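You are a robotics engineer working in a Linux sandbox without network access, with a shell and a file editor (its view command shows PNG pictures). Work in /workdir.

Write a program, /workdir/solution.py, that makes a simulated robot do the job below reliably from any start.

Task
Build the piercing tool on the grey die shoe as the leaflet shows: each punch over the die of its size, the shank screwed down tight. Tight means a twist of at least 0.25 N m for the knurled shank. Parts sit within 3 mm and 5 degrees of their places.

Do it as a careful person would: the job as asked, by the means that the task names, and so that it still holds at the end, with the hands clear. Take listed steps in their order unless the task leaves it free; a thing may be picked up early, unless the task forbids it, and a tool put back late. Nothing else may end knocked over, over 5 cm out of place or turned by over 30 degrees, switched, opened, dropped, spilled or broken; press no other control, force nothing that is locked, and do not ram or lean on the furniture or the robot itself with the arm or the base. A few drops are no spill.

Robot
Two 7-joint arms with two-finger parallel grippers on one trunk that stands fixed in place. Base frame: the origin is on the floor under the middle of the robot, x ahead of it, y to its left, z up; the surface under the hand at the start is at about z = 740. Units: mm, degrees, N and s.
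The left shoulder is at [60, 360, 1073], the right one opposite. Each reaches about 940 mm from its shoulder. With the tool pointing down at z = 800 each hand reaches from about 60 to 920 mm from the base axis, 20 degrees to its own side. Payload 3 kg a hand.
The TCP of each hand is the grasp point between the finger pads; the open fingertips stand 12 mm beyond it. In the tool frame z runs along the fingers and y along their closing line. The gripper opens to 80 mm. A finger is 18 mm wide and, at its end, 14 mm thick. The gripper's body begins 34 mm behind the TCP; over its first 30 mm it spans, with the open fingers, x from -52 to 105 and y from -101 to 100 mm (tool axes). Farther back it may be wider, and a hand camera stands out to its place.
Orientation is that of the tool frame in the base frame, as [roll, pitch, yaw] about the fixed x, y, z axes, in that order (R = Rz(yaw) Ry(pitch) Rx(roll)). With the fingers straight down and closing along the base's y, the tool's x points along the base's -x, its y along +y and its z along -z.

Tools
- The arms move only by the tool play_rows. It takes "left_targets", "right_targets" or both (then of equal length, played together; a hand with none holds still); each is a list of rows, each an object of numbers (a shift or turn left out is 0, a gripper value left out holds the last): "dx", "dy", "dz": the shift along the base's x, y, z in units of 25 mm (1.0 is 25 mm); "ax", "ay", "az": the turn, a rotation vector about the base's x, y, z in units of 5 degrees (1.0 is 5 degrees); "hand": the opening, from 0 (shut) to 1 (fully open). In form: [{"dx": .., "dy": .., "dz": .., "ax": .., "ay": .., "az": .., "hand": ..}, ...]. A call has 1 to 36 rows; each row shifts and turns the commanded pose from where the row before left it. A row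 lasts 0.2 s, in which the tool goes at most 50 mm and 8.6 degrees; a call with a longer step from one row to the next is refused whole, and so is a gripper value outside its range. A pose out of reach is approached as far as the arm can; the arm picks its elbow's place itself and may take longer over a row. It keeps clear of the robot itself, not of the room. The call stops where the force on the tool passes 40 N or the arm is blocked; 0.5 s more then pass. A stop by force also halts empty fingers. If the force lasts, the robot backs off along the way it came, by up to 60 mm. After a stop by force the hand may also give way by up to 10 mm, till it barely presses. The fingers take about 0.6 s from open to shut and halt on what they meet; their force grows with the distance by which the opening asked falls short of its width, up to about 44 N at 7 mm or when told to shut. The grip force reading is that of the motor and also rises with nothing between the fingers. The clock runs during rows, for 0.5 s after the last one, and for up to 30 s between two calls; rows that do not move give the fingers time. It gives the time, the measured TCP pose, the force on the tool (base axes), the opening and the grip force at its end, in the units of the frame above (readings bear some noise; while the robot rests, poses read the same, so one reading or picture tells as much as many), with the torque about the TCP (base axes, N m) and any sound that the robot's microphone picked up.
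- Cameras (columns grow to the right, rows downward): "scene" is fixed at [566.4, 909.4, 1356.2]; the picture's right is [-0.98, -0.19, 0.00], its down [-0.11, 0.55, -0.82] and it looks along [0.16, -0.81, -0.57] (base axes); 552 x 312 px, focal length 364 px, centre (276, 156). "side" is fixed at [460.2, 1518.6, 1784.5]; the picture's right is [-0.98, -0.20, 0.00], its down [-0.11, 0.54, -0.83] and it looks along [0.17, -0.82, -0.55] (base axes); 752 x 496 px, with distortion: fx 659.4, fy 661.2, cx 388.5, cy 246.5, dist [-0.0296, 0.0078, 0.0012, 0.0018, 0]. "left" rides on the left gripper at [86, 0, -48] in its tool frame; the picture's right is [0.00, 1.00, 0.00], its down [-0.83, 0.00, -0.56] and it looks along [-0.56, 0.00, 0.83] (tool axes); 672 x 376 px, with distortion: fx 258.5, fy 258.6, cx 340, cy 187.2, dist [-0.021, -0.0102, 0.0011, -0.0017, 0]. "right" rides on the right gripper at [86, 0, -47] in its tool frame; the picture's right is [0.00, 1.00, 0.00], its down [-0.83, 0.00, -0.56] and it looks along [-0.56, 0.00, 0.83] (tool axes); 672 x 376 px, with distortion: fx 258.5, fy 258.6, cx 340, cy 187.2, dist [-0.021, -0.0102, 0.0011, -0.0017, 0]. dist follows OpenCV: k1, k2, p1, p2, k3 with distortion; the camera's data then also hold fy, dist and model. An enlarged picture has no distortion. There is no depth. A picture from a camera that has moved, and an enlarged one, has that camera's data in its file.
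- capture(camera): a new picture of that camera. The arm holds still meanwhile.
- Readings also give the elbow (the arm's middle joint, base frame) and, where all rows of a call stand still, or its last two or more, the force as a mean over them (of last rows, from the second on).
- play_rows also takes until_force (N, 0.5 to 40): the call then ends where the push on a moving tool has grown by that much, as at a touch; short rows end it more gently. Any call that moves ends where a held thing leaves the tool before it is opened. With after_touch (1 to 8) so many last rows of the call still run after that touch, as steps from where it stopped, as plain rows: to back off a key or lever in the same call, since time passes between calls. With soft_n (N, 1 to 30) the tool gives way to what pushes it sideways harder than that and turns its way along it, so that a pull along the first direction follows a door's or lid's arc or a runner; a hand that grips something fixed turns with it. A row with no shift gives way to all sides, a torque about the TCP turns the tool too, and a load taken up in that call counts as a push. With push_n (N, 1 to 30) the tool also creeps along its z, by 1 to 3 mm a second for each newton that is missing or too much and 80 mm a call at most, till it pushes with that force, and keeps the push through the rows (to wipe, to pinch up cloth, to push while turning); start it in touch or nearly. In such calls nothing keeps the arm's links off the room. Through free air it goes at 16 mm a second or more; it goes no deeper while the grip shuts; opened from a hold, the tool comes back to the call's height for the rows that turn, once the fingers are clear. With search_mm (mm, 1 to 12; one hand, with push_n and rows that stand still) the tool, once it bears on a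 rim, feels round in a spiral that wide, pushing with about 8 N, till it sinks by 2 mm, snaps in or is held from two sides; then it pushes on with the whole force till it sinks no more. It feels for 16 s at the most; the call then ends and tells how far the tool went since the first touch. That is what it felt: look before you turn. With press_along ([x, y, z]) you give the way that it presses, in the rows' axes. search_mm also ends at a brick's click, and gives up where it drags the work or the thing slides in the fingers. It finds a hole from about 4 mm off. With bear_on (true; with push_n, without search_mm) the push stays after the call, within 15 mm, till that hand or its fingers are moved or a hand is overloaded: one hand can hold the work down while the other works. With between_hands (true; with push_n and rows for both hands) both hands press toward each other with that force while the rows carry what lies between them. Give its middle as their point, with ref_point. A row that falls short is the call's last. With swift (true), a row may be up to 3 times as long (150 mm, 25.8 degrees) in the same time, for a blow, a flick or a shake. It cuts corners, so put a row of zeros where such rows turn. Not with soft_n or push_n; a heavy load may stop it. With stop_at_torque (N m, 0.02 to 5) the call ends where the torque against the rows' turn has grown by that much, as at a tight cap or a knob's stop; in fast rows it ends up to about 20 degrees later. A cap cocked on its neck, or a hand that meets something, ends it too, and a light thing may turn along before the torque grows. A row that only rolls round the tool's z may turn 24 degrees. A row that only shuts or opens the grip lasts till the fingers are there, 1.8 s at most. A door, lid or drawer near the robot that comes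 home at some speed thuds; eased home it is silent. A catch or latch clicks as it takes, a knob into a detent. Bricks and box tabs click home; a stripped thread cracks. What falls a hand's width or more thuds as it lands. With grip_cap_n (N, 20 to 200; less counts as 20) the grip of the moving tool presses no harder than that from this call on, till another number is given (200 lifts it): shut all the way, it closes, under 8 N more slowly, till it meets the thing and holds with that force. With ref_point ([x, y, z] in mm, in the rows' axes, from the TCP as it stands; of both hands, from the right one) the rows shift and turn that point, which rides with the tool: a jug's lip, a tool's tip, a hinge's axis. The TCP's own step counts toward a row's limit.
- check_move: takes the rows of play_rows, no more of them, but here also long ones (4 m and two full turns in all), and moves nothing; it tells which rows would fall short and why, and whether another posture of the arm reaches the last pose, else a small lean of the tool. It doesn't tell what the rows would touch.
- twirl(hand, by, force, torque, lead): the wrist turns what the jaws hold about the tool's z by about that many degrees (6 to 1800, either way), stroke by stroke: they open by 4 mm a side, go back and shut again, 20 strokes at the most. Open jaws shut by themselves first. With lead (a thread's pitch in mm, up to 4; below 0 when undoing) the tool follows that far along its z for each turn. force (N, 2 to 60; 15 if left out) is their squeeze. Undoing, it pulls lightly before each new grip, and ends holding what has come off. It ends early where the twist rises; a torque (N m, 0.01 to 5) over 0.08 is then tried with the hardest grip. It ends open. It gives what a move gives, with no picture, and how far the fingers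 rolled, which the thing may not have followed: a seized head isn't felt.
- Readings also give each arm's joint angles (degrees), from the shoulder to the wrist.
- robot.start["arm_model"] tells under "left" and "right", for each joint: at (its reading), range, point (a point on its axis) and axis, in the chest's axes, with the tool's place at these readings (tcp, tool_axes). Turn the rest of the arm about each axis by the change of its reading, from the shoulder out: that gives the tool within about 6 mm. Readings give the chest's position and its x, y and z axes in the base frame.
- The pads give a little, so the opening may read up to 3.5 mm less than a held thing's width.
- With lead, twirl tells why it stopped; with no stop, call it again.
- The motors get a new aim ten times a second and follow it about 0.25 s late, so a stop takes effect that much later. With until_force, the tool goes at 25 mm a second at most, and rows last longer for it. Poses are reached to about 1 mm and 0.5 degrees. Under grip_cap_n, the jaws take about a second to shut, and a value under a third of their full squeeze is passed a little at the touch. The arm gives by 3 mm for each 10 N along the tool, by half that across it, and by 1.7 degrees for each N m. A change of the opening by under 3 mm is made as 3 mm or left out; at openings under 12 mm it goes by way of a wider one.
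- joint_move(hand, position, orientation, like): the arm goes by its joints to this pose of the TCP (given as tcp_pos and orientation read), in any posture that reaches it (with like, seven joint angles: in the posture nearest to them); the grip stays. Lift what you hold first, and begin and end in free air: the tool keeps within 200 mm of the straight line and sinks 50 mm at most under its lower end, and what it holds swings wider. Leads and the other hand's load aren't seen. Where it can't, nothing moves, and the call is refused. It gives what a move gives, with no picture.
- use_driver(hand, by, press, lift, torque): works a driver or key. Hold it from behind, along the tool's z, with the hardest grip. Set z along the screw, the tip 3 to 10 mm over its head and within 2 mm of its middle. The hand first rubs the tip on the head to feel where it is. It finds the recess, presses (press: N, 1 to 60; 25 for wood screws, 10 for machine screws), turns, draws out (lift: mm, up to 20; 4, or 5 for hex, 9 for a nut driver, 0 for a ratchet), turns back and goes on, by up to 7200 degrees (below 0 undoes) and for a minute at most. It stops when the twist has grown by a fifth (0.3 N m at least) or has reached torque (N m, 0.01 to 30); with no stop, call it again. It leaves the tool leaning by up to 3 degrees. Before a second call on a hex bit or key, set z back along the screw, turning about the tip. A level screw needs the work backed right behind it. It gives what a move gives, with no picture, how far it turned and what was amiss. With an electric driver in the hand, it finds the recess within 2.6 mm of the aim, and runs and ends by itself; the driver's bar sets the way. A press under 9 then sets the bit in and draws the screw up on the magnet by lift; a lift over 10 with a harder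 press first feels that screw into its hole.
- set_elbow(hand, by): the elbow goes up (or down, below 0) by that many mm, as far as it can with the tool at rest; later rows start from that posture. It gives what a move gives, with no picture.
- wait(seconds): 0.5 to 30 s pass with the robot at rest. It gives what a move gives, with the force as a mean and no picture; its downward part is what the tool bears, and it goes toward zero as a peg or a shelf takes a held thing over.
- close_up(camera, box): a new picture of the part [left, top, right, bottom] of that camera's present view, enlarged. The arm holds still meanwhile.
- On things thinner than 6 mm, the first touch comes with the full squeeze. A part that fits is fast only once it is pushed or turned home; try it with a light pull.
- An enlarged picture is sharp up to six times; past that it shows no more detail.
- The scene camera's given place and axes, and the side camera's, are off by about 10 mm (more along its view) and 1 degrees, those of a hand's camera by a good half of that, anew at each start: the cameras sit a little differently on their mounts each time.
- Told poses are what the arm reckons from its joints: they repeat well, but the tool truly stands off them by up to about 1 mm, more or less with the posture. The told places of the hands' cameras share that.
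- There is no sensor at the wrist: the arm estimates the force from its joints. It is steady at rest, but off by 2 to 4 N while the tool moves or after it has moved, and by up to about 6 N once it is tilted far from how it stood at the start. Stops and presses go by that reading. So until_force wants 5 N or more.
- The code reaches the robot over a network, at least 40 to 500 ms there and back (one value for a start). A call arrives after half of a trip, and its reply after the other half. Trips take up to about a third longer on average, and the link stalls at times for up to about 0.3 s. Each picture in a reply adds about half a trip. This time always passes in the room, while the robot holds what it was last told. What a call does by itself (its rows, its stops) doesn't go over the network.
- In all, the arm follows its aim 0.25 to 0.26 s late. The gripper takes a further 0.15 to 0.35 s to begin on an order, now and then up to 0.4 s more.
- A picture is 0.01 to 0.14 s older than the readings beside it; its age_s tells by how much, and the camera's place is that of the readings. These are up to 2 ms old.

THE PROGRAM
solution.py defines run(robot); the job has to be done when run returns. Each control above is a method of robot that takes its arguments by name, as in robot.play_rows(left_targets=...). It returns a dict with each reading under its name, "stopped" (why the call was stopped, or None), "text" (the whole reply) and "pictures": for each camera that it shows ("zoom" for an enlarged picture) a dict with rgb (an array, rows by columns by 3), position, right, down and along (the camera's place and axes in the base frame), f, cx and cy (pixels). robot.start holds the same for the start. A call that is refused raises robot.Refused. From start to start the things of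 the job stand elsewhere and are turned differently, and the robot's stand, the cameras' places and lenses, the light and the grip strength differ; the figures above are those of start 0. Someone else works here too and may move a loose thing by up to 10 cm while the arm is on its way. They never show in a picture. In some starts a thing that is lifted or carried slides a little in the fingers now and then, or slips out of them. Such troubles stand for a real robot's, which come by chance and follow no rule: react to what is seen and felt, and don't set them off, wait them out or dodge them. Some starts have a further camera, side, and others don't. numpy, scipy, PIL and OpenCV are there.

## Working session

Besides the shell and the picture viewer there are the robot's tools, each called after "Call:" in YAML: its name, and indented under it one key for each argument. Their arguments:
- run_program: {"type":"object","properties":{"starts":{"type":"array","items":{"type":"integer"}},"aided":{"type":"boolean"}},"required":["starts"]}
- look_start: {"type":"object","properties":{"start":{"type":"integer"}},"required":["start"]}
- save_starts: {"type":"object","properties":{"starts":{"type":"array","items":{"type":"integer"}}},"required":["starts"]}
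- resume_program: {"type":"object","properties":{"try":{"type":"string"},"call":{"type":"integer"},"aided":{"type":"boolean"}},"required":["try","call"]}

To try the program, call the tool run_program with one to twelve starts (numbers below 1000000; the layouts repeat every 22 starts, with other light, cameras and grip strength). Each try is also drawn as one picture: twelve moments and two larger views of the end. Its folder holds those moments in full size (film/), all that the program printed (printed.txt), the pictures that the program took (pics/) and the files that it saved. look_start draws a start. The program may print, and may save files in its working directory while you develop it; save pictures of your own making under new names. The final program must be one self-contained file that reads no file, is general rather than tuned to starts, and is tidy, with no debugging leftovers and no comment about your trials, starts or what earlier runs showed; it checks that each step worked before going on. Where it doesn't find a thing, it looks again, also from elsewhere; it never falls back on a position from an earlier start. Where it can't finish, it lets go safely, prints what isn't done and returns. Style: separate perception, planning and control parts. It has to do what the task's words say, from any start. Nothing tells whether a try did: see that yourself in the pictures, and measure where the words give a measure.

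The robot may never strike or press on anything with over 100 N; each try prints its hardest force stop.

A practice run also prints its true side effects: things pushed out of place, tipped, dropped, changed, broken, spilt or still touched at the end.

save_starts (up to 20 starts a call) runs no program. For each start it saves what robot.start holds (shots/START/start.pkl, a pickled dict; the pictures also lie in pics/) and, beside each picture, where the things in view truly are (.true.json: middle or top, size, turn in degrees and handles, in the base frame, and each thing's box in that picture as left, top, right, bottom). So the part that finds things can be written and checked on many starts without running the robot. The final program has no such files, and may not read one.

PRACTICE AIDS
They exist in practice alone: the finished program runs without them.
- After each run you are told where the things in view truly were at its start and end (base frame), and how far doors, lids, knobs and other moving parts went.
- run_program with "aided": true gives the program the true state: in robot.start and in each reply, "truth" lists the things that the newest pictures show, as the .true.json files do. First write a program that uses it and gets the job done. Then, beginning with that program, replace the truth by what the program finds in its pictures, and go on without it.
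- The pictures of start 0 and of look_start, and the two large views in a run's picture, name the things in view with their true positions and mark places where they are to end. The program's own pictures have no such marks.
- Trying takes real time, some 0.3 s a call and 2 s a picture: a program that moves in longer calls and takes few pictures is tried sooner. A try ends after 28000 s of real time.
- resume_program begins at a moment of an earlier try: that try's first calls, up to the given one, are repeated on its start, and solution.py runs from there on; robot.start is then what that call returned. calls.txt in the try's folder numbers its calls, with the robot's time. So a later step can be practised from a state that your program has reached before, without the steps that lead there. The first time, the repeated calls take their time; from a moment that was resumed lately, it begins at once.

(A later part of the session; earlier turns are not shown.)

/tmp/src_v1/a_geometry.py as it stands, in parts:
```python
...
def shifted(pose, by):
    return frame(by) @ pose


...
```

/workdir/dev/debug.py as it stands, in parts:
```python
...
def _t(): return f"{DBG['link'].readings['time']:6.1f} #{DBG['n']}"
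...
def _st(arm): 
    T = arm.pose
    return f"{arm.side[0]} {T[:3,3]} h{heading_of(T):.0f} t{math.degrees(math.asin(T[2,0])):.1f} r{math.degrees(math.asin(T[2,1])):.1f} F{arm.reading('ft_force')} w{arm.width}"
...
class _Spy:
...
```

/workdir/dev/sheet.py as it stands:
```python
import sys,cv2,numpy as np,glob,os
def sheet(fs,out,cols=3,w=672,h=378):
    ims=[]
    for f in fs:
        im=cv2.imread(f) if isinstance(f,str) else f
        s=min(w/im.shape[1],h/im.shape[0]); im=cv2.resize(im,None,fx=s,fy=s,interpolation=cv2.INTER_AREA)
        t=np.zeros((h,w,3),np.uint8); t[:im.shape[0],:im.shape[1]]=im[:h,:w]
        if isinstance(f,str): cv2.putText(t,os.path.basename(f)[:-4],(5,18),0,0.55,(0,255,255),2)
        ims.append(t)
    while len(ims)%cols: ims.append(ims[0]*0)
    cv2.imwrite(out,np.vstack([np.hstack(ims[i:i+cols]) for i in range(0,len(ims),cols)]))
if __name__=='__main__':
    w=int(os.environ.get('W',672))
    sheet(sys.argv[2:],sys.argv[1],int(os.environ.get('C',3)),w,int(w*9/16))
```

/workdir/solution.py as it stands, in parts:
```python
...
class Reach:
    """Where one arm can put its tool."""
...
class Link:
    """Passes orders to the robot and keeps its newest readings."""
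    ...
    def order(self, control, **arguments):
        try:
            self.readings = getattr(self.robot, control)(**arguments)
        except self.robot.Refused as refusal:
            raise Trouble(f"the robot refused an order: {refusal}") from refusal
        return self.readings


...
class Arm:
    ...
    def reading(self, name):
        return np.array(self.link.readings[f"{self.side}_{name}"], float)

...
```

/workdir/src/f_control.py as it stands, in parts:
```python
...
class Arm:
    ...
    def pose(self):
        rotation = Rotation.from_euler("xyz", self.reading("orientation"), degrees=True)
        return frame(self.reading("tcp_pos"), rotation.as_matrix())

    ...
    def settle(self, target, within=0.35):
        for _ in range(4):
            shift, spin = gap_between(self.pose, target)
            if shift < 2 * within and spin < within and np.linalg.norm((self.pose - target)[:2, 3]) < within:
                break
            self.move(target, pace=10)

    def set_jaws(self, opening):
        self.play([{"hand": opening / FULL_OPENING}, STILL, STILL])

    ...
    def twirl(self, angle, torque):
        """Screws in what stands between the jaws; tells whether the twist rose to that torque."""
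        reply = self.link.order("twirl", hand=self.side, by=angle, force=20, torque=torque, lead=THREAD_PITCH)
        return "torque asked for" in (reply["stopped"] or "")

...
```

```bash
cd /workdir && grep -v -E "settle" runs/016_start1/printed.txt | cut -c1-150 | head -90
```

```text
   2.7 #1   travel r [ 679.8 -519.8  999.3] h-14 t0.3 r0.2 F[-0.9 -1.   0.9] w80.0 [ -9  20  -6 102   3  58  -2]
   4.8 #2   travel l [ 640.   280.5 1019.5] h-0 t0.1 r-0.0 F[-0.7 -0.8 -0.1] w80.0 [  3   9   5 114  -1  56   8]
   4.8 #5   fit die shoe 0.70 n440 [787.2  127.24 745.7 ] d[-3.3   2.24  5.7 ] y-90.0 l0.4
   4.8 #5      tint 0.98
   4.8 #5   cal [792.08 126.54 740.03] -90.08 [-0.   -1.49  7.49 -0.31 -0.09 -0.06] [0. 0. 0. 0. 0. 0.]
  10.2 #6   travel l [761.1 114.3 893.6] h22 t0.2 r-0.1 F[-0.2 -0.8  0.9] w80.0 [17 46  4 75 -3 58 43]
  10.2 #7   fit die shoe 0.68 n441 [791.9  127.16 740.35] d[-0.18  0.62  0.33] y-90.1 l1.1
  10.2 #7      tint 0.99
  10.2 #7   cal [790.2  126.12 740.03] -90.05 [-0.21 -2.37  6.94 -0.17 -0.14 -0.13] [ 0. -0. -0.  0.  0.  0.]
  14.2 #8   travel l [783.7 158.5 894.2] h-78 t-0.2 r0.1 F[-0.8 -1.5  0.4] w80.0 [  2  50  20  72 -17  61 -54]
  14.2 #9   fit die shoe 0.64 n438 [786.09 130.09 739.05] d[-4.11  3.97 -0.98] y-89.9 l0.6
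  14.2 #9      tint 0.97
  14.2 #9   cal [790.07 130.04 740.02] -90.08 [ 3.72  0.1   7.15  0.17 -0.17 -0.01] [ 0. -0.  0.  0.  0.  0.]
  18.5 #10   travel l [822.7 124.3 892.1] h172 t-0.1 r-0.1 F[ 0.2 -0.4  0. ] w80.0 [   4   68   32   43  -31   75 -162]
  18.5 #11   fit die shoe 0.77 n439 [790.34 130.   740.12] d[ 0.27 -0.04  0.1 ] y-90.1 l0.7
  18.5 #11      tint 0.39
  18.5 #11   cal [790.06 130.01 740.02] -90.25 [ 3.65 -0.63  7.21 -0.03 -0.16  0.17] [ 0. -0. -0.  0.  0.  0.]
  24.4 #12   travel l [694.8 159.3 993.7] h-17 t-0.1 r0.2 F[ 0.3  0.  -1. ] w80.0 [ 6 25 14 96 -7 59  4]
  24.4 #13   fit die shoe 0.68 n442 [790.89 129.79 740.13] d[ 0.82 -0.21  0.11] y-90.1 l1.1
  24.4 #13      tint 0.94
  24.4 #13   cal [790.05 130.   740.02] -90.08 [ 3.65  0.02  7.18  0.15 -0.16  0.01] [-0. -0. -0.  0.  0.  0.]
  30.1 #14   travel l [770.2 126.7 913.9] h-168 t25.4 r-0.1 F[ 0.3 -0.3  0.7] w80.0 [  -2   40   26   93  -51   36 -114]
  30.1 #15   fit die shoe 0.67 n467 [789.96 129.71 739.32] d[-0.09 -0.29 -0.7 ] y-90.1 l0.7
  30.1 #15      tint 0.48
  30.1 #15   cal [789.98 129.94 739.87] -90.11 [ 3.62 -0.17  7.14  0.14 -0.16  0.02] [-0. -0.  0.  0.  0.  0.]
  32.8 #16   travel l [737.1 151.6 894.5] h157 t39.7 r0.2 F[ 0.7 -0.6  2.6] w80.0 [  -8   38   19  106  -77   -1 -122]
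  32.8 #17   fit die shoe 0.67 n467 [789.72 130.04 739.13] d[-0.26  0.09 -0.74] y-90.0 l0.8
  32.8 #17      tint 0.42
  32.8 #17   cal [789.96 129.98 739.79] -90.03 [ 3.44  0.08  7.03  0.2  -0.12 -0.03] [ 0. -0.  0.  0.  0.  0.]
  40.7 #18   travel l [680.1 521.  998.7] h14 t0.1 r-0.3 F[ 1.6 -1.4  0.2] w80.0 [-14  20   0 103   0  58  -1]
  45.0 #19   travel r [709.1  74.1 990.9] h34 t0.1 r-0.1 F[0.2 1.  0. ] w80.0 [ 28  53  12  50 -10  78   3]
  45.0 #20   fit die shoe 0.60 n444 [785.02 122.51 736.82] d[-4.94 -7.46 -2.98] y-90.0 l1.0
  45.0 #20      tint 0.70
  45.0 #20   cal [789.96 129.97 739.78] -90.04 [ 3.45  0.08  7.04  0.21 -0.12 -0.02] [-0.8   7.55  2.28 -0.16  0.65  0.46]
  51.8 #21   travel r [768.2 128.9 913.3] h-176 t24.9 r0.2 F[-0.2  2.1  1.6] w80.0 [  27   65   20   48  -40   52 -131]
  51.8 #22   fit die shoe 0.60 n467 [789.28 130.62 739.04] d[-0.68  0.65 -0.74] y-90.2 l0.7
  51.8 #22      tint 0.28
  51.8 #22   cal [789.9  129.96 739.75] -90.08 [ 3.5   0.1   7.06  0.21 -0.14  0.02] [ 1.94  6.5   1.67 -0.31  0.2   0.28]
  54.5 #23   travel r [744.7  94.3 891.3] h-141 t39.9 r-0.1 F[0.7 1.  1.7] w80.0 [   9   56   27   81  -51   11 -154]
  54.5 #24   fit die shoe 0.63 n467 [790.19 130.04 739.13] d[ 0.29  0.08 -0.63] y-90.1 l1.1
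  54.5 #24      tint 0.64
  54.5 #24   cal [789.92 129.97 739.75] -90.06 [ 3.47  0.09  7.07  0.21 -0.13  0.  ] [ 1.69  5.83  1.52 -0.45  0.25  0.25]
  62.8 #25   travel r [ 680.9 -520.2 1002.3] h-15 t-0.3 r0.1 F[-1.3  0.4  0.8] w80.0 [ -1  20 -15 103   6  58  -4]
  65.1 #26   travel l [ 640.   279.5 1020.8] h-0 t-0.1 r-0.1 F[ 0.   0.1 -0.4] w80.0 [ -1   9   9 114  -2  56   9]
  65.1 #29   fit rack 0.32 n254 [979.91 320.7  740.1 ] d[ 4.91 -0.8   0.35] y-98.7 l0.1
  65.1 #29      tint 0.87
  65.1 #30   fit rack 0.40 n254 [954.88 185.07 739.8 ] d[ 0.88 -8.93  0.06] y-98.7 l0.1
  65.1 #30      tint 0.69
  65.1 #31   fit top plate 0.70 n505 [689.17 331.2  740.9 ] d[0.67 0.7  1.15] y-88.3 l0.7 err[-0.92  0.18  0.9 ] tilt0
  65.1 #31      tint 0.93
  65.1 #32   fit stripper plate 0.61 n371 [616.76 305.78 739.76] d[0.26 0.78 0.01] y-88.8 l0.2 err[-0.26  0.79 -0.24] tilt0
  65.1 #32      tint 0.99
  65.1 #33   fit shank 0.02 n90 [963.63 535.5  745.74] d[14.13 -8.   -0.  ] y-0.0 l0.0 err[263.62 715.5   -0.26] tilt0
  65.1 #33      tint 0.00
  65.1 #34   fit die spring 0.63 n168 [741.65 226.47 740.45] d[-0.85  0.97  0.7 ] y-0.0 l0.2 err[-1.41  0.47  0.45] tilt0
  65.1 #34      tint 0.97
  65.1 #35   fit die spring 0.66 n168 [855.62 269.87 739.79] d[2.12 0.87 0.04] y0.0 l0.4 err[-0.48  0.87 -0.21] tilt0
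  65.1 #35      tint 0.98
  65.1 #36   fit large die button 0.67 n157 [675.35  32.52 739.62] d[ 0.35 -0.98 -0.13] y0.0 l0.2 err[-0.63  0.49 -0.38] tilt0
  65.1 #36      tint 1.00
  65.1 #37   fit guide pillar 0.00 n145 [965.07 261.97 743.72] d[-1.31  2.79 -0.02] y-98.7 l0.0 err[145.08 321.97  -0.28] tilt0
  65.1 #37      tint 0.97
  65.1 #37   fit large punch 0.00 n137 [967.82 259.9  743.71] d[ 1.43  0.72 -0.04] y-98.7 l0.0 err[147.82 469.9   -0.29] tilt0
  65.1 #37      tint 0.00
  65.1 #37   fit small punch 0.00 n117 [967.93 257.94 743.73] d[ 1.54 -1.24 -0.02] y-98.7 l0.0 err[147.93 417.94  -0.27] tilt0
  65.1 #37      tint 0.00
  65.1 #38   fit guide pillar 0.30 n145 [960.09 211.46 743.83] d[1.3  1.71 0.08] y-98.7 l0.1 err[140.11 271.54  -0.17] tilt0
  65.1 #38      tint 0.98
  65.1 #38   fit large punch 0.31 n137 [962.54 211.8  743.65] d[ 3.74  2.04 -0.1 ] y-98.7 l0.1 err[142.52 421.72  -0.35] tilt0
  65.1 #38      tint 0.00
  65.1 #38   fit small punch 0.18 n118 [957.28 212.2  743.43] d[-1.51  2.45 -0.31] y-98.7 l0.1 err[137.27 372.24  -0.57] tilt0
  65.1 #38      tint 0.04
  65.1 #39   fit guide pillar 0.10 n146 [954.37 166.26 743.75] d[3.18 5.93 0.  ] y-98.7 l0.1 err[134.33 226.28  -0.25] tilt0
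  65.1 #39      tint 0.80
  65.1 #39   fit large punch 0.15 n137 [953.45 165.85 743.57] d[ 2.25  5.51 -0.17] y-98.7 l0.0 err[133.46 375.86  -0.43] tilt0
  65.1 #39      tint 0.09
  65.1 #39   fit small punch 0.21 n117 [953.   166.59 743.58] d[ 1.81  6.26 -0.17] y-98.7 l0.0 err[133.   326.6   -0.42] tilt0
  65.1 #39      tint 0.13
  65.1 #40   fit guide pillar 0.09 n145 [946.66 115.73 743.75] d[3.06 4.81 0.  ] y-98.7 l0.1 err[126.6  175.69  -0.25] tilt0
  65.1 #40      tint 0.73
  65.1 #40   fit large punch 0.08 n136 [949.86 112.24 744.  ] d[6.26 1.32 0.25] y-98.7 l0.0 err[129.86 322.23   0.  ] tilt0
  65.1 #40      tint 0.00
  65.1 #40   fit small punch 0.12 n117 [944.66 114.33 743.7 ] d[ 1.05  3.41 -0.05] y-98.7 l0.0 err[124.66 274.34  -0.3 ] tilt0
  65.1 #40      tint 0.87
  75.2 #41   travel l [679.7 521.2 999. ] h15 t0.0 r-0.1 F[ 1.  -0.7  0.3] w80.0 [-16  20   1 103   0  58   0]
  78.5 #42   travel r [ 639.1 -150.3 1019.1] h-0 t0.1 r-0.2 F[-0.3  0.4  1.5] w80.0 [ 20  14   0 107   0  58  20]
  78.5 #45   fit shank 0.52 n304 [ 699.72 -179.82  745.35] d[ 0.72 -0.32 -0.39] y0.0 l0.1 err[-0.25  0.16 -0.65] tilt0
  78.5 #45      tint 1.00
  78.5 #46   fit small die button 0.53 n129 [626.4  -31.93 739.76] d[0.9  0.57 0.02] y-0.0 l0.0 err[-0.6   1.07 -0.24] tilt0
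  78.5 #46      tint 0.98
```

```bash
cd /workdir && awk '/^def run/{f=1} f' runs/013_start0/solution.py | head -50; cut -c1-220 runs/013_start0/printed.txt | head -40; ls runs/016_start0/film runs/016_start0 ; grep -B12 -A12 "has slid" runs/016_start0/printed.txt | cut -c1-150
```

```text
def run(robot):
    r=robot.play_rows(left_targets=[{'dx':0.}]); robot.start.update({k:v for k,v in r.items() if k!='pictures'})
    L=Arm(robot,'left')
    L.go([790,130,930],L.h,0,hand=45); L.st('a'); L.go([790,130,930],-60,0); L.st('b'); robot.capture(camera='left')
    L.exact(np.array([790,130,890.])); L.exact(np.array([790,130,872.])); robot.capture(camera='left'); L.st('c')
    for i in range(5):
        r=L.call('twirl',hand='left',by=720,force=20,torque=0.35,lead=1.5); L.st('twirl'); truth(robot,'shank'); print(r['stopped'], [k for k in r if k not in robot.start])
        if i==0: print(r['text'])
        if r['stopped']: break
    look(robot,[790,130,840])
a t 507.9 [789.3 130.1 930.3] [179.8, -0.2, -17.1] F [-0.3, 0.8, -0.2] M [-0.13, -0.14, 0.01] w 44.5 0.0 [-139  -56  140   64   35   71 -194]
b t 512.4 [789.7 130.6 929.7] [-179.9, 0.2, 120.3] F [-0.6, -0.5, -1.4] M [-0.12, -0.39, 0.01] w 44.5 0.1 [-132  -64  123   62   51   77  -62]
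c t 519.8 [790.5 130.4 872.3] [179.8, 0.0, 119.6] F [-0.8, -0.4, 0.3] M [0.01, -0.17, 0.01] w 44.5 0.1 [-132  -68  124   63   53   72  -63]
   ! ['fingers rolled: 720.0', 'strokes: 6']
twirl t 573.5 [790.4 130.1 869.1] [179.6, -0.4, 119.4] F [-0.8, -0.1, -0.5] M [-0.09, -0.32, -0.01] w 38.5 0.1 [-129  -74  115   62   62   76  -65]
      truth knurled shank [790.0, 130.0, 850.0] -69.0 0
None ['fingers rolled', 'strokes']
time: 573.5
left_tcp_pos: [790.4, 130.1, 869.1]
left_orientation: [179.6, -0.4, 119.4]
left_ft_force: [-0.8, -0.1, -0.5]
left_mean force: [-0.8, -0.06, -0.41]
left_moment: [-0.09, -0.32, -0.01]
left_grip_width: 38.5
left_grip_force: 0.1
left_joint angles: [-129.1, -73.5, 115.3, 62.4, 62.5, 76.4, -65.0]
left_elbow: [314.9, 163.9, 1129.0]
right_tcp_pos: [501.5, -397.1, 1001.0]
right_orientation: [179.0, -43.3, 35.1]
right_ft_force: [1.5, 2.3, 0.3]
right_mean force: [1.51, 2.25, 0.39]
right_moment: [-0.2, 0.33, -0.1]
right_grip_width: 23.8
right_grip_force: 0.2
right_joint angles: [-99.2, 9.0, 70.2, 141.1, -113.8, -32.9, -122.0]
right_elbow: [124.0, -447.8, 1381.1]
chest position: [-0.1, 0.1, 1072.9]
chest axes: [[1.0, 0.0, 0.0], [0.0, 1.0, 0.0], [0.0, 0.0, 1.0]]
fingers rolled: 720.0
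strokes: 6
   ! ['fingers rolled: 720.0', 'strokes: 6']
twirl t 627.5 [790.5 130.2 866.6] [179.6, -0.4, 119.7] F [0.0, 0.2, 0.2] M [-0.16, -0.23, -0.05] w 38.4 0.0 [-129  -74  114   62   64   77  -65]
      truth knurled shank [790.0, 130.0, 847.0] -70.0 0
None ['fingers rolled', 'strokes']
   ! ['fingers rolled: 140.0', 'strokes: 4', 'stopped: the twist at the wrist rose to the torque asked for']
twirl t 655.9 [790.8 129.3 866.3] [179.8, 0.2, 151.4] F [-0.3, 0.2, 1.0] M [-0.19, -0.05, 0.12] w 38.2 0.1 [-128  -76  112   62   66   78  -34]
      truth knurled shank [790.0, 130.0, 847.0] -84.0 0
the twist at the wrist rose to the torque asked for ['fingers rolled', 'strokes']
runs/016_start0:
calls.txt
film
film.png
log.pkl
pics
printed.txt
solution.py

runs/016_start0/film:
00_0s.png
01_24s.png
02_72s.png
03_105s.png
04_143s.png
05_182s.png
06_251s.png
07_315s.png
08_390s.png
09_485s.png
10_672s.png
11_835s.png
 197.2 #119   push 30 l [789.3 114.7 777.8] h-20 t0.0 r0.0 F[-0.9  2.  29.2] w0.0
 199.3 #120   push 1 l [787.4 115.5 777.7] h-20 t0.9 r-0.1 F[-0.6  0.7  2.3] w0.0
 202.7 #123   fit large die button 0.63 n70 [790.24 114.8  749.62] d[0.5  0.15 0.06] y-90.2 l0.0 err[ 0.24 -0.2  -0.38] tilt0
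 202.7 #123 PLAN small die button left cost 9 twist 0 tilt 0 at [711.76 110.27 759.56]
 206.0 #124   travel l [711.4 110.1 777.8] h-21 t-0.1 r0.2 F[-1.2  0.3 -0.5] w32.2 [15 50  8 89 -9 42  5]
 206.0 #125   fit small die button 0.63 n124 [711.62 110.91 740.48] d[-0.14  0.64  0.92] y0.0 l0.2 err[-0.36  0.89  0.48] tilt0
 207.5 #126   settle l [712.7 110.5 777. ] h-21 t-0.1 r0.2 F[-1.1 -0.1 -0.5] w32.2 off [-0.02  0.05 -0.56]
 210.3 #128   settle l [712.9 110.5 759.6] h-21 t-0.1 r0.2 F[-1.6  0.  -1. ] w32.2 off [0.18 0.05 0.04]
 213.2 #131   fit small die button 0.70 n86 [710.76 110.91 740.94] d[-1.96  0.45  1.38] y0.0 l0.2 err[-1.22  0.9   0.94] tilt0
 215.2 #132   took l [712.6 110.4 785.4] h-21 t0.0 r0.2 F[-0.4 -0.2 -1.7] w16.9 grip 43.5 held [-0.17 -0.37 20.14]
 218.3 #133   travel l [789.6 145.3 795.4] h-21 t-0.2 r0.3 F[-0.9  0.  -0.6] w16.9 [12 60  7 67 -8 54 -1]
 218.3 #134   held small die button 0.65 n87 [787.12 146.01 776.84] d[-2.42  0.93  1.6 ] y-0.5 l1.1 err[-1.73  0.95  0.84] tilt0
The small die button has slid by 3.0 mm and 1.3 degrees in the fingers.
 221.3 #135   travel l [792.3 143.4 793. ] h-21 t-1.3 r0.0 F[-1.4  0.1 -0.2] w16.9 [12 60  7 67 -7 52 -1]
 221.3 #136   held small die button 0.66 n86 [790.11 143.86 774.25] d[ 0.15 -0.02 -0.1 ] y-0.2 l0.2 err[-1.89  0.88  1.25] tilt1
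 221.3 #137   guide die shoe 0.54 n331 [789.76 129.95 740.12] d[-0.04  0.31  0.56] y-90.2 l0.4
 226.2 #141   settle l [792.5 144.  787. ] h-21 t-1.5 r0.2 F[-1.2  0.1 -0.2] w16.9 off [-0.05 -0.28  0.36]
 228.5 #142   push 6 l [792.9 143.9 785.6] h-21 t-1.8 r0.2 F[-1.  -0.2  5.8] w16.9
 228.5 #143   ! ['the left tool went since the first touch: [-3.1, 0.7, -5.2]', 'stopped in row 4 (left hand): it sank and bears again, or is held fro
 238.0 #143   FEEL l [789.9 144.6 780.3] h-20 t-1.8 r0.8 F[ 0.   0.9 -0.4] w16.8 stopped in row 4 (left hand): it sank and bears again, or is held fro
 240.2 #144   push 6 l [789.9 144.6 780.2] h-20 t-1.9 r0.9 F[-0.7  1.9  5.4] w16.8
 242.5 #145   push 12 l [790.1 144.5 779.9] h-20 t-2.2 r0.9 F[-0.9  1.  11.2] w16.8
 244.6 #146   push 18 l [790.  144.7 778.3] h-20 t-2.4 r0.6 F[-0.6  0.2 16.9] w16.8
 246.7 #147   push 1 l [790.1 144.7 778.3] h-20 t-1.9 r0.7 F[2.1 0.3 0.9] w16.8
 252.1 #151   settle l [793.3 143.5 789.7] h-20 t-1.9 r0.7 F[-1.   0.6  0.3] w0.0 off [0.2  0.18 0.01]
```

```bash
cd /workdir && cat > dev/exp.sh <<'EOF'
#!/bin/bash
# dev/exp.sh file.py -> solution.py = src + debug helpers + experiment's run()
cd /workdir; cat src/*.py dev/debug.py > solution.py; cat dev/exp_head.py "$1" >> solution.py; python3 -c "import ast;ast.parse(open('solution.py').read())"
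EOF
chmod +x dev/exp.sh
cat > dev/exp_head.py <<'EOF'

def setup(robot):
    DBG['n'] = 0
    spy = _Spy(robot)
    r = robot.play_rows(left_targets=[{'dx': 0.}])
    link = Link(spy); link.readings = r
    arms = {}
    for side in ('left', 'right'):
        a = Arm.__new__(Arm); a.link, a.side = link, side
        a.reach = Reach.__new__(Reach); a.reach.sign = 1 if side == 'left' else -1; a.reach.shoulder = np.array([60, 360. * a.reach.sign, 1073])
        arms[side] = a
    return spy, link, arms['left'], arms['right']
def tr(spy, *names, cam='left'):
    r = spy.capture(camera=cam)
    print('    ', [(t['name'][-8:], t['centre'], t['yaw'], t['tilt']) for t in r['truth'] if any(n in t['name'] for n in names)])
def say(tag, arm): print(_t(), tag, _st(arm), 'M', arm.reading('moment'), 'g', arm.reading('grip_force'))
EOF
cat > /tmp/e.py <<'EOF'
def run(robot):
    spy, link, L, R = setup(robot)
    say('start', L); tr(spy, 'shank', 'top plate')
    r = link.order('twirl', hand='left', by=60, force=20, torque=0.4, lead=1.5); say('tw', L); tr(spy, 'shank', 'top plate')
    print(r['text'][-400:])
EOF
dev/exp.sh /tmp/e.py
```

```text
(no output)
```

Call:
resume_program:
  try: "016_start0"
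  call: 386
  aided: true

```text
start 0: the program ran to its end; ended at 681 s after 4 calls; force stops 0; side effects: none; picture: runs/017_start0/film.png
truly, at the start (base frame, mm): stripper plate middle [631.0, 409.0, 747.0], turned -70.0 degrees; top plate middle [730.0, 269.0, 748.0], turned -89.0 degrees; guide pillar middle [820.0, -60.0, 790.0], turned -90.0 degrees; small die button middle [712.0, 110.0, 748.0], turned -68.0 degrees; blue die spring middle [838.0, 308.0, 756.0], turned -67.0 degrees; small punch middle [820.0, -160.0, 777.0], turned -90.0 degrees; guide pillar middle [820.0, -110.0, 790.0], turned -90.0 degrees; large die button middle [723.0, -19.0, 748.0], turned -93.0 degrees; blue die spring middle [853.0, 361.0, 756.0], turned -76.0 degrees; large punch middle [820.0, -210.0, 777.0], turned -90.0 degrees; knurled shank middle [700.0, -180.0, 772.0], turned -90.0 degrees
truly, at the end (base frame, mm): stripper plate middle [790.0, 130.0, 773.0], turned -90.0 degrees; top plate middle [790.0, 129.0, 820.0], turned -90.0 degrees; guide pillar middle [790.0, 180.0, 792.0], turned -69.0 degrees; small die button middle [790.0, 145.0, 758.0], turned -70.0 degrees; blue die spring middle [790.0, 80.0, 796.0], turned -128.0 degrees; small punch middle [790.0, 144.0, 804.0], turned -56.0 degrees; guide pillar middle [790.0, 80.0, 792.0], turned -79.0 degrees; large die button middle [790.0, 115.0, 758.0], turned -83.0 degrees; blue die spring middle [791.0, 180.0, 796.0], turned -99.0 degrees; large punch middle [790.0, 114.0, 804.0], turned -78.0 degrees; knurled shank middle [790.0, 129.0, 853.0], turned -120.0 degrees; leaflet middle [1082.0, 238.0, 873.0], turned -103.0 degrees
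 673.1 #0 start l [790.3 129.2 870.6] h-62 t-0.2 r0.1 F[-1.1 -0.3  1.8] w38.5 M [-0.14 -0.32  0.24] g 0.1
     [('op plate', [790.0, 129.0, 820.0], -90.0, 0), ('ed shank', [790.0, 129.0, 853.0], -60.0, 0)]
 680.5 #2 tw l [789.8 129.2 870.3] h-122 t-0.2 r0.1 F[-1.3 -0.5  1.1] w38.9 M [-0.17 -0.4   0.31] g 0.1
     [('op plate', [790.0, 129.0, 820.0], -90.0, 0), ('ed shank', [790.0, 129.0, 853.0], -120.0, 0)]
9.8, 0.1, 165.5]
right_ft_force: [-0.1, -0.2, 0.1]
right_mean force: [-0.12, -0.09, 0.15]
right_moment: [-0.02, 0.15, 0.22]
right_grip_width: 48.6
right_grip_force: 0.0
right_joint angles: [2.3, 20.6, -18.6, 102.5, 7.4, 58.0, -4.7]
right_elbow: [245.0, -378.8, 1341.1]
chest position: [-0.1, 0.1, 1072.9]
chest axes: [[1.0, 0.0, 0.0], [0.0, 1.0, 0.0], [0.0, 0.0, 1.0]]
fingers rolled: 60.0
strokes: 1
```

```bash
cd /workdir && cat > /tmp/e.py <<'EOF'
def run(robot):
    print({k: v for k, v in robot.start.items() if k.startswith('left')})
    r = robot.twirl(hand='left', by=900, force=20, torque=0.4, lead=1.5)
    print(r['text'])
    r = robot.capture(camera='left')
    print([(t['name'][-8:], t['centre'], t['yaw'], t['tilt']) for t in r['truth'] if 'shank' in t['name'] or 'top' in t['name']])
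EOF
dev/exp.sh /tmp/e.py; W=600 C=3 python3 dev/sheet.py v/a.png runs/016_start0/film/10_672s.png $(ls runs/016_start0/pics/*zoom*.png | tail -7 | head -3)
```

```text
(no output)
```

Call:
resume_program:
  try: "016_start0"
  call: 386
  aided: true

```text
start 0: the program ran to its end; ended at 674 s after 2 calls; force stops 1, the hardest at 84 N; side effects: pt shank is still touched; picture: runs/018_start0/film.png
truly, at the start (base frame, mm): stripper plate middle [631.0, 409.0, 747.0], turned -70.0 degrees; top plate middle [730.0, 269.0, 748.0], turned -89.0 degrees; guide pillar middle [820.0, -60.0, 790.0], turned -90.0 degrees; small die button middle [712.0, 110.0, 748.0], turned -68.0 degrees; blue die spring middle [838.0, 308.0, 756.0], turned -67.0 degrees; small punch middle [820.0, -160.0, 777.0], turned -90.0 degrees; guide pillar middle [820.0, -110.0, 790.0], turned -90.0 degrees; large die button middle [723.0, -19.0, 748.0], turned -93.0 degrees; blue die spring middle [853.0, 361.0, 756.0], turned -76.0 degrees; large punch middle [820.0, -210.0, 777.0], turned -90.0 degrees; knurled shank middle [700.0, -180.0, 772.0], turned -90.0 degrees
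truly, at the end (base frame, mm): stripper plate middle [790.0, 130.0, 773.0], turned -90.0 degrees; top plate middle [790.0, 129.0, 820.0], turned -90.0 degrees; guide pillar middle [790.0, 180.0, 792.0], turned -70.0 degrees; small punch middle [790.0, 145.0, 804.0], turned -56.0 degrees; blue die spring middle [789.0, 180.0, 796.0], turned -105.0 degrees; knurled shank middle [791.0, 129.0, 858.0], turned -59.0 degrees; leaflet middle [1082.0, 238.0, 873.0], turned -103.0 degrees
{'left_tcp_pos': [790.3, 129.2, 870.4], 'left_orientation': [179.9, 0.1, 117.5], 'left_ft_force': [-1.0, -0.3, 1.7], 'left_moment': [-0.15, -0.3, 0.25], 'left_grip_width': 38.5, 'left_grip_force': 0.0, 'left_joint angles': [11.5, 53.7, 9.4, 66.3, -8.6, 60.5, -41.2], 'left_elbow': [354.0, 285.8, 1194.0], "left joints allow a turn about the tool's z of": [180.0, -170.0]}
time: 674.1
left_tcp_pos: [790.9, 129.1, 869.2]
left_orientation: [-180.0, 0.1, 117.5]
left_ft_force: [-0.1, 1.3, -2.5]
left_moment: [-0.29, -0.15, 0.11]
left_grip_width: 25.1
left_grip_force: 18.9
left_joint angles: [11.5, 54.0, 9.4, 65.8, -8.6, 60.7, -41.2]
left_elbow: [354.9, 286.0, 1193.0]
right_tcp_pos: [681.2, -519.5, 1000.9]
right_orientation: [-179.8, 0.1, 165.5]
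right_ft_force: [-0.1, 1.8, 0.2]
right_moment: [-0.31, -0.03, 0.3]
right_grip_width: 48.6
right_grip_force: 0.0
right_joint angles: [2.3, 20.6, -18.6, 102.5, 7.4, 58.0, -4.7]
right_elbow: [245.0, -378.8, 1341.1]
chest position: [0.2, 0.1, 1072.9]
chest axes: [[1.0, 0.0, -0.0003], [0.0, 1.0, 0.0], [0.0003, 0.0, 1.0]]
stops so far: 1, the hardest at 84 N
stopped: the force on the tool passed its limit at 84 N (the readings are from after the stop); the commanded pose is now the measured one
fingers rolled: 0.0
strokes: 0
[('op plate', [790.0, 129.0, 820.0], -90.0, 0), ('ed shank', [791.0, 129.0, 860.0], -59.0, 0)]
```

View /workdir/v/a.png

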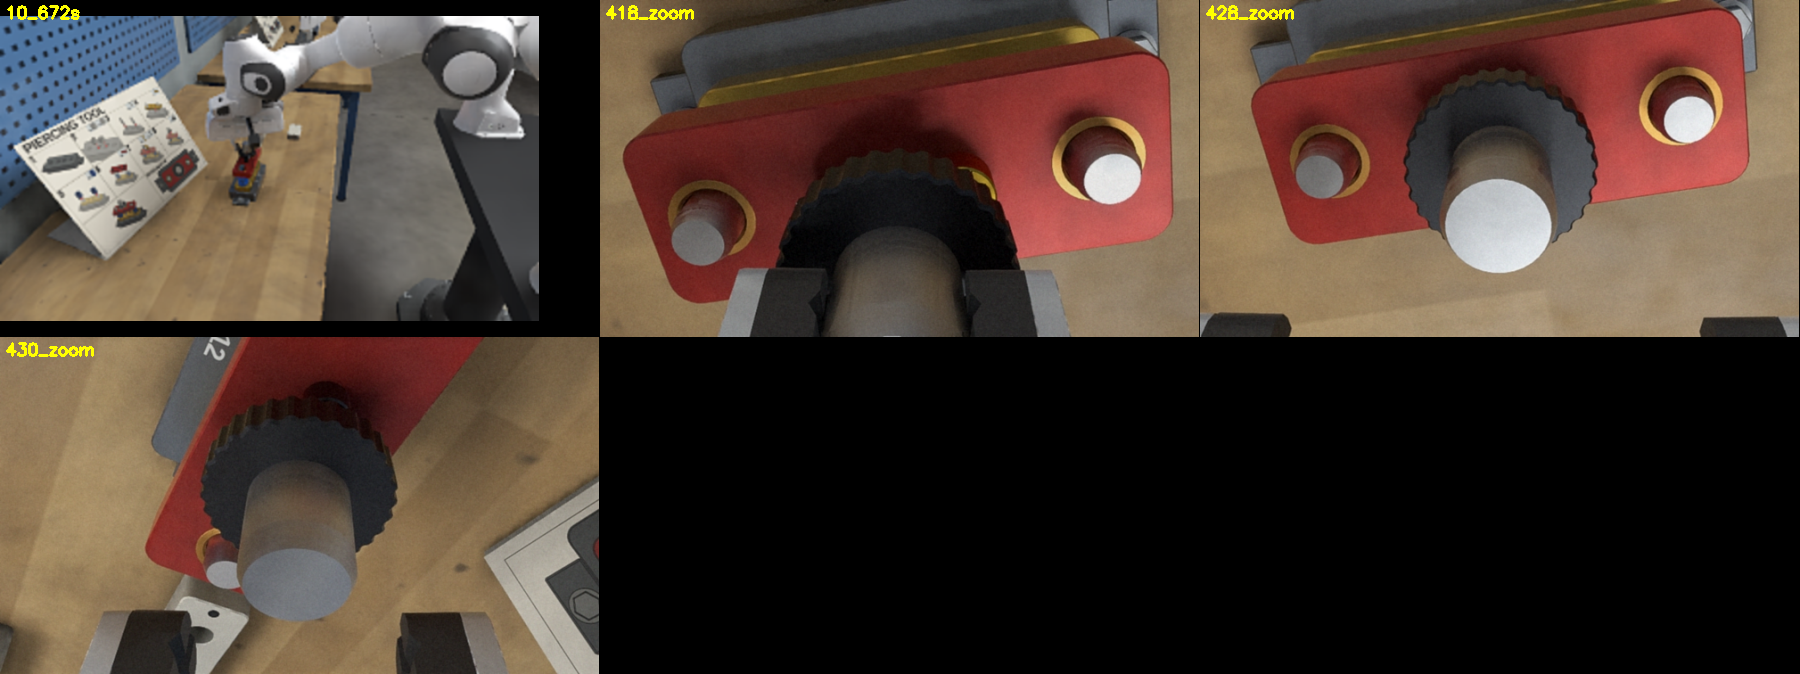

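```bash
cd /workdir && cat > /tmp/e.py <<'EOF'
def run(robot):
    spy, link, L, R = setup(robot)
    T0 = L.pose
    rng = np.random.default_rng(1)
    def brief(tag, r):
        c = spy.capture(camera='left')
        t = [(t['centre'], t['yaw'], t['tilt']) for t in c['truth'] if 'shank' in t['name'] or 'top' in t['name']]
        print(tag, L.pose[:3, 3], L.reading('ft_force'), L.width, (r['stopped'] or '')[:50], t)
    for i in range(8):
        off = np.r_[rng.normal(0, .5, 2), 0]
        L.settle(shifted(T0, off))
        r = link.order('twirl', hand='left', by=6, force=20, torque=0.4, lead=1.5); brief(f'tw {off}', r)
        if r['stopped']: L.set_jaws(39); brief('open', link.readings)
EOF
dev/exp.sh /tmp/e.py
```

```text
(no output)
```

Call:
resume_program:
  try: "016_start0"
  call: 386
  aided: true

```text
start 0: the program ran to its end; ended at 752 s after 47 calls; force stops 0; side effects: none; picture: runs/019_start0/film.png
truly, at the start (base frame, mm): stripper plate middle [631.0, 409.0, 747.0], turned -70.0 degrees; top plate middle [730.0, 269.0, 748.0], turned -89.0 degrees; guide pillar middle [820.0, -60.0, 790.0], turned -90.0 degrees; small die button middle [712.0, 110.0, 748.0], turned -68.0 degrees; blue die spring middle [838.0, 308.0, 756.0], turned -67.0 degrees; small punch middle [820.0, -160.0, 777.0], turned -90.0 degrees; guide pillar middle [820.0, -110.0, 790.0], turned -90.0 degrees; large die button middle [723.0, -19.0, 748.0], turned -93.0 degrees; blue die spring middle [853.0, 361.0, 756.0], turned -76.0 degrees; large punch middle [820.0, -210.0, 777.0], turned -90.0 degrees; knurled shank middle [700.0, -180.0, 772.0], turned -90.0 degrees
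truly, at the end (base frame, mm): stripper plate middle [790.0, 130.0, 773.0], turned -90.0 degrees; top plate middle [790.0, 129.0, 820.0], turned -90.0 degrees; guide pillar middle [790.0, 180.0, 792.0], turned -69.0 degrees; small punch middle [790.0, 144.0, 804.0], turned -56.0 degrees; guide pillar middle [790.0, 80.0, 792.0], turned -79.0 degrees; blue die spring middle [791.0, 180.0, 796.0], turned -99.0 degrees; knurled shank middle [790.0, 129.0, 853.0], turned -108.0 degrees; leaflet middle [1082.0, 238.0, 873.0], turned -103.0 degrees
 677.4 #4   settle l [790.  129.2 870.5] h-62 t-0.2 r0.1 F[-0.9 -0.2  1.7] w38.5 off [-0.47 -0.41 -0.1 ]
tw [0.17 0.41 0.  ] [789.8 129.1 870.3] [-1.  -0.1  1.6] 38.9  [([790.0, 129.0, 820.0], -90.0, 0), ([790.0, 129.0, 853.0], -66.0, 0)]
 687.7 #10   settle l [790.3 128.3 870.3] h-63 t-0.2 r0.1 F[-1.4  0.   0.2] w38.9 off [-0.17 -0.25 -0.3 ]
tw [ 0.17 -0.65  0.  ] [790.3 128.3 870.3] [-1.5 -0.1  0.6] 38.7  [([790.0, 129.0, 820.0], -90.0, 0), ([790.0, 129.0, 853.0], -72.0, 0)]
 697.9 #16   settle l [790.2 129.2 871.2] h-63 t-0.6 r-0.1 F[-1.3 -0.1  0. ] w38.7 off [-0.55 -0.22  0.6 ]
tw [0.45 0.22 0.  ] [790.1 129.2 871. ] [-0.5 -0.4  0.4] 38.5  [([790.0, 129.0, 820.0], -90.0, 0), ([790.0, 129.0, 853.0], -78.0, 0)]
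 708.3 #22   settle l [790.  129.8 871. ] h-62 t-0.4 r0.1 F[-0.9 -0.5 -0.7] w38.5 off [-0.03  0.31  0.4 ]
tw [-0.27  0.29  0.  ] [789.9 129.8 870.8] [-1.3 -0.1 -1. ] 38.7  [([790.0, 129.0, 820.0], -90.0, 0), ([790.0, 129.0, 853.0], -84.0, 0)]
 718.4 #28   settle l [790.5 128.9 870. ] h-63 t-0.0 r0.1 F[-1.7  0.2 -0.3] w38.7 off [ 0.02 -0.45 -0.6 ]
tw [0.18 0.15 0.  ] [790.3 128.7 870.2] [-1.9  0.8 -0.1] 38.9  [([790.0, 129.0, 820.0], -90.0, 0), ([790.0, 129.0, 853.0], -90.0, 0)]
 726.1 #32   settle l [790.3 129.7 871.2] h-62 t-0.1 r0.2 F[-2.1  0.6 -0.3] w38.9 off [-0.01  0.23  0.6 ]
tw [0.01 0.27 0.  ] [790.2 129.6 871.1] [-1.4  0.1 -0.4] 38.7  [([790.0, 129.0, 820.0], -90.0, 0), ([790.0, 129.0, 853.0], -96.0, 0)]
 736.2 #38   settle l [790.  129.6 871.4] h-63 t-0.1 r0.2 F[-1.5  0.4 -0.2] w38.7 off [0.07 0.48 0.8 ]
tw [-0.37 -0.08  0.  ] [790.2 129.2 871.1] [-0.7  0.5  0.5] 38.4  [([790.0, 129.0, 820.0], -90.0, 0), ([790.0, 129.0, 853.0], -102.0, 0)]
 746.4 #44   settle l [789.9 129.9 871.4] h-63 t-0.5 r0.0 F[-0.4 -0.5  0.2] w38.4 off [-0.16  0.4   0.8 ]
tw [-0.24  0.3   0.  ] [789.9 130.  871.2] [-0.7 -0.5  0. ] 38.7  [([790.0, 129.0, 820.0], -90.0, 0), ([790.0, 129.0, 853.0], -108.0, 0)]
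```

```bash
cd /workdir && cat > /tmp/e.py <<'EOF'
def run(robot):
    def brief(tag, r):
        c = robot.capture(camera='left')
        t = [(t['centre'], t['yaw'], t['tilt']) for t in c['truth'] if 'shank' in t['name'] or 'top' in t['name']]
        print(tag, r['time'], r['left_tcp_pos'], r['left_ft_force'], r['left_grip_width'], (r['stopped'] or '')[:50], t)
    brief('a', robot.twirl(hand='left', by=60, force=20, torque=0.4, lead=1.5))
EOF
dev/exp.sh /tmp/e.py
```

```text
(no output)
```

Call:
resume_program:
  try: "016_start0"
  call: 386
  aided: true

```text
start 0: the program ran to its end; ended at 674 s after 2 calls; force stops 1, the hardest at 84 N; side effects: pt shank is still touched; picture: runs/020_start0/film.png
truly, at the start (base frame, mm): stripper plate middle [631.0, 409.0, 747.0], turned -70.0 degrees; top plate middle [730.0, 269.0, 748.0], turned -89.0 degrees; guide pillar middle [820.0, -60.0, 790.0], turned -90.0 degrees; small die button middle [712.0, 110.0, 748.0], turned -68.0 degrees; blue die spring middle [838.0, 308.0, 756.0], turned -67.0 degrees; small punch middle [820.0, -160.0, 777.0], turned -90.0 degrees; guide pillar middle [820.0, -110.0, 790.0], turned -90.0 degrees; large die button middle [723.0, -19.0, 748.0], turned -93.0 degrees; blue die spring middle [853.0, 361.0, 756.0], turned -76.0 degrees; large punch middle [820.0, -210.0, 777.0], turned -90.0 degrees; knurled shank middle [700.0, -180.0, 772.0], turned -90.0 degrees
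truly, at the end (base frame, mm): stripper plate middle [790.0, 130.0, 773.0], turned -90.0 degrees; top plate middle [790.0, 129.0, 820.0], turned -90.0 degrees; guide pillar middle [790.0, 180.0, 792.0], turned -70.0 degrees; small punch middle [790.0, 145.0, 804.0], turned -56.0 degrees; blue die spring middle [789.0, 180.0, 796.0], turned -105.0 degrees; knurled shank middle [791.0, 129.0, 858.0], turned -59.0 degrees; leaflet middle [1082.0, 238.0, 873.0], turned -103.0 degrees
a 674.1 [790.9, 129.1, 869.2] [-0.1, 1.3, -2.5] 25.1 the force on the tool passed its limit at 84 N (th [([790.0, 129.0, 820.0], -90.0, 0), ([791.0, 129.0, 860.0], -59.0, 0)]
```

```bash
cd /workdir && cat > /tmp/e.py <<'EOF'
def run(robot):
    def brief(tag, r):
        c = robot.capture(camera='left')
        t = [(t['centre'], t['yaw'], t['tilt']) for t in c['truth'] if 'shank' in t['name'] or 'top' in t['name']]
        print(tag, r['time'], r['left_tcp_pos'], r['left_ft_force'], r['left_grip_width'], (r['stopped'] or '')[:50], t)
    rng = np.random.default_rng(2)
    for i in range(25):
        brief('shut', robot.play_rows(left_targets=[{'hand': 0.}]))
        d = rng.normal(0, .4, 2) / 25
        r = robot.play_rows(left_targets=[{'hand': .48}, {'dx': 0.}, {'dx': 0.}])
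        if r['stopped']: brief('open', r)
        p = np.array(r['left_tcp_pos']); d = (np.r_[790.2, 129.2, 870.5] + np.r_[rng.normal(0, .6, 2), 0] - p) / 25
        robot.play_rows(left_targets=[{'dx': d[0], 'dy': d[1], 'dz': d[2]}])
EOF
dev/exp.sh /tmp/e.py
```

```text
(no output)
```

Call:
resume_program:
  try: "016_start0"
  call: 386
  aided: true

```text
start 0: the program ran to its end; ended at 773 s after 100 calls; force stops 0; side effects: none; picture: runs/021_start0/film.png
truly, at the start (base frame, mm): stripper plate middle [631.0, 409.0, 747.0], turned -70.0 degrees; top plate middle [730.0, 269.0, 748.0], turned -89.0 degrees; guide pillar middle [820.0, -60.0, 790.0], turned -90.0 degrees; small die button middle [712.0, 110.0, 748.0], turned -68.0 degrees; blue die spring middle [838.0, 308.0, 756.0], turned -67.0 degrees; small punch middle [820.0, -160.0, 777.0], turned -90.0 degrees; guide pillar middle [820.0, -110.0, 790.0], turned -90.0 degrees; large die button middle [723.0, -19.0, 748.0], turned -93.0 degrees; blue die spring middle [853.0, 361.0, 756.0], turned -76.0 degrees; large punch middle [820.0, -210.0, 777.0], turned -90.0 degrees; knurled shank middle [700.0, -180.0, 772.0], turned -90.0 degrees
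truly, at the end (base frame, mm): stripper plate middle [790.0, 130.0, 773.0], turned -90.0 degrees; top plate middle [790.0, 129.0, 820.0], turned -90.0 degrees; guide pillar middle [790.0, 180.0, 792.0], turned -69.0 degrees; small punch middle [790.0, 145.0, 804.0], turned -57.0 degrees; blue die spring middle [791.0, 180.0, 796.0], turned -99.0 degrees; knurled shank middle [790.0, 129.0, 853.0], turned -62.0 degrees; leaflet middle [1082.0, 238.0, 873.0], turned -103.0 degrees
, 1.6] 24.6  [([790.0, 129.0, 820.0], -90.0, 0), ([790.0, 129.0, 853.0], -60.0, 0)]
shut 697.7 [790.2, 129.6, 870.4] [-1.7, 0.0, 1.5] 24.6  [([790.0, 129.0, 820.0], -90.0, 0), ([790.0, 129.0, 853.0], -61.0, 0)]
shut 701.6 [791.4, 127.8, 870.5] [-1.2, -0.1, 1.7] 24.6  [([791.0, 129.0, 820.0], -90.0, 0), ([791.0, 129.0, 853.0], -61.0, 0)]
shut 706.1 [791.0, 129.5, 870.7] [-1.3, -0.8, 1.1] 24.6  [([791.0, 129.0, 820.0], -90.0, 0), ([791.0, 129.0, 853.0], -61.0, 0)]
shut 710.2 [790.3, 129.5, 869.9] [-0.3, 0.2, 1.2] 25.1  [([790.0, 129.0, 820.0], -90.0, 0), ([790.0, 129.0, 853.0], -61.0, 0)]
shut 714.3 [789.4, 129.2, 871.2] [0.1, 0.0, 1.4] 24.6  [([790.0, 129.0, 820.0], -90.0, 0), ([790.0, 129.0, 853.0], -61.0, 0)]
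shut 718.5 [789.9, 128.7, 870.4] [0.1, 1.2, 2.0] 24.6  [([790.0, 129.0, 820.0], -90.0, 0), ([790.0, 129.0, 853.0], -61.0, 0)]
shut 722.6 [790.0, 130.3, 870.6] [-1.7, -0.4, 1.1] 24.6  [([790.0, 129.0, 820.0], -90.0, 0), ([790.0, 129.0, 853.0], -61.0, 0)]
shut 726.5 [791.1, 128.5, 870.4] [-1.1, 0.8, 1.0] 24.8  [([791.0, 129.0, 820.0], -90.0, 0), ([791.0, 129.0, 853.0], -61.0, 0)]
shut 730.3 [790.0, 129.4, 870.4] [-0.6, 0.9, 0.5] 24.8  [([790.0, 129.0, 820.0], -90.0, 0), ([790.0, 129.0, 853.0], -61.0, 0)]
shut 734.4 [790.1, 129.0, 870.4] [-0.7, 0.5, 0.1] 24.8  [([790.0, 129.0, 820.0], -90.0, 0), ([790.0, 129.0, 853.0], -62.0, 0)]
shut 738.4 [790.2, 129.1, 870.5] [-0.7, 0.7, 0.2] 24.6  [([790.0, 129.0, 820.0], -90.0, 0), ([790.0, 129.0, 853.0], -62.0, 0)]
shut 742.3 [789.7, 127.9, 870.6] [-0.2, 0.9, 0.7] 24.6  [([789.0, 129.0, 820.0], -90.0, 0), ([789.0, 129.0, 853.0], -62.0, 0)]
shut 746.5 [791.0, 128.9, 870.7] [-1.3, -0.1, 0.7] 24.6  [([790.0, 129.0, 820.0], -90.0, 0), ([791.0, 129.0, 853.0], -62.0, 0)]
shut 750.2 [790.3, 128.9, 870.6] [-0.2, 0.5, 1.0] 24.6  [([790.0, 129.0, 820.0], -90.0, 0), ([790.0, 129.0, 853.0], -62.0, 0)]
shut 754.3 [790.4, 128.9, 870.6] [-0.8, 0.3, 0.7] 24.6  [([790.0, 129.0, 820.0], -90.0, 0), ([790.0, 129.0, 853.0], -62.0, 0)]
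shut 758.4 [790.2, 129.8, 870.7] [-1.5, -0.1, 0.9] 24.6  [([790.0, 129.0, 820.0], -90.0, 0), ([790.0, 129.0, 853.0], -62.0, 0)]
shut 762.3 [790.5, 128.7, 870.6] [-0.2, 0.7, 0.7] 24.6  [([790.0, 129.0, 820.0], -90.0, 0), ([790.0, 129.0, 853.0], -62.0, 0)]
shut 766.4 [790.5, 128.7, 870.6] [-0.5, 0.8, 0.6] 24.6  [([790.0, 129.0, 820.0], -90.0, 0), ([790.0, 129.0, 853.0], -62.0, 0)]
shut 770.3 [790.1, 129.9, 870.9] [-1.8, 0.1, 0.5] 24.6  [([790.0, 129.0, 820.0], -90.0, 0), ([790.0, 129.0, 853.0], -62.0, 0)]
```

```bash
cd /workdir && cat > /tmp/e.py <<'EOF'
def run(robot):
    def brief(tag, r):
        c = robot.capture(camera='left')
        t = [(t['centre'], t['yaw'], t['tilt']) for t in c['truth'] if 'shank' in t['name'] or 'top' in t['name']]
        print(tag, r['time'], r['left_tcp_pos'], r['left_ft_force'], r['left_grip_width'], (r['stopped'] or '')[:50], t)
    brief('shut', robot.play_rows(left_targets=[{'hand': 0.}]))
    for a in (1, 1, 2, 4, 10, 20, 40):
        brief(f'back {a}', robot.play_rows(left_targets=[{'az': a / 25}] * 5))
    brief('lift', robot.play_rows(left_targets=[{'dz': .02}] * 5))
    brief('lift', robot.play_rows(left_targets=[{'dz': .02}] * 5))
EOF
dev/exp.sh /tmp/e.py
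```

```text
(no output)
```

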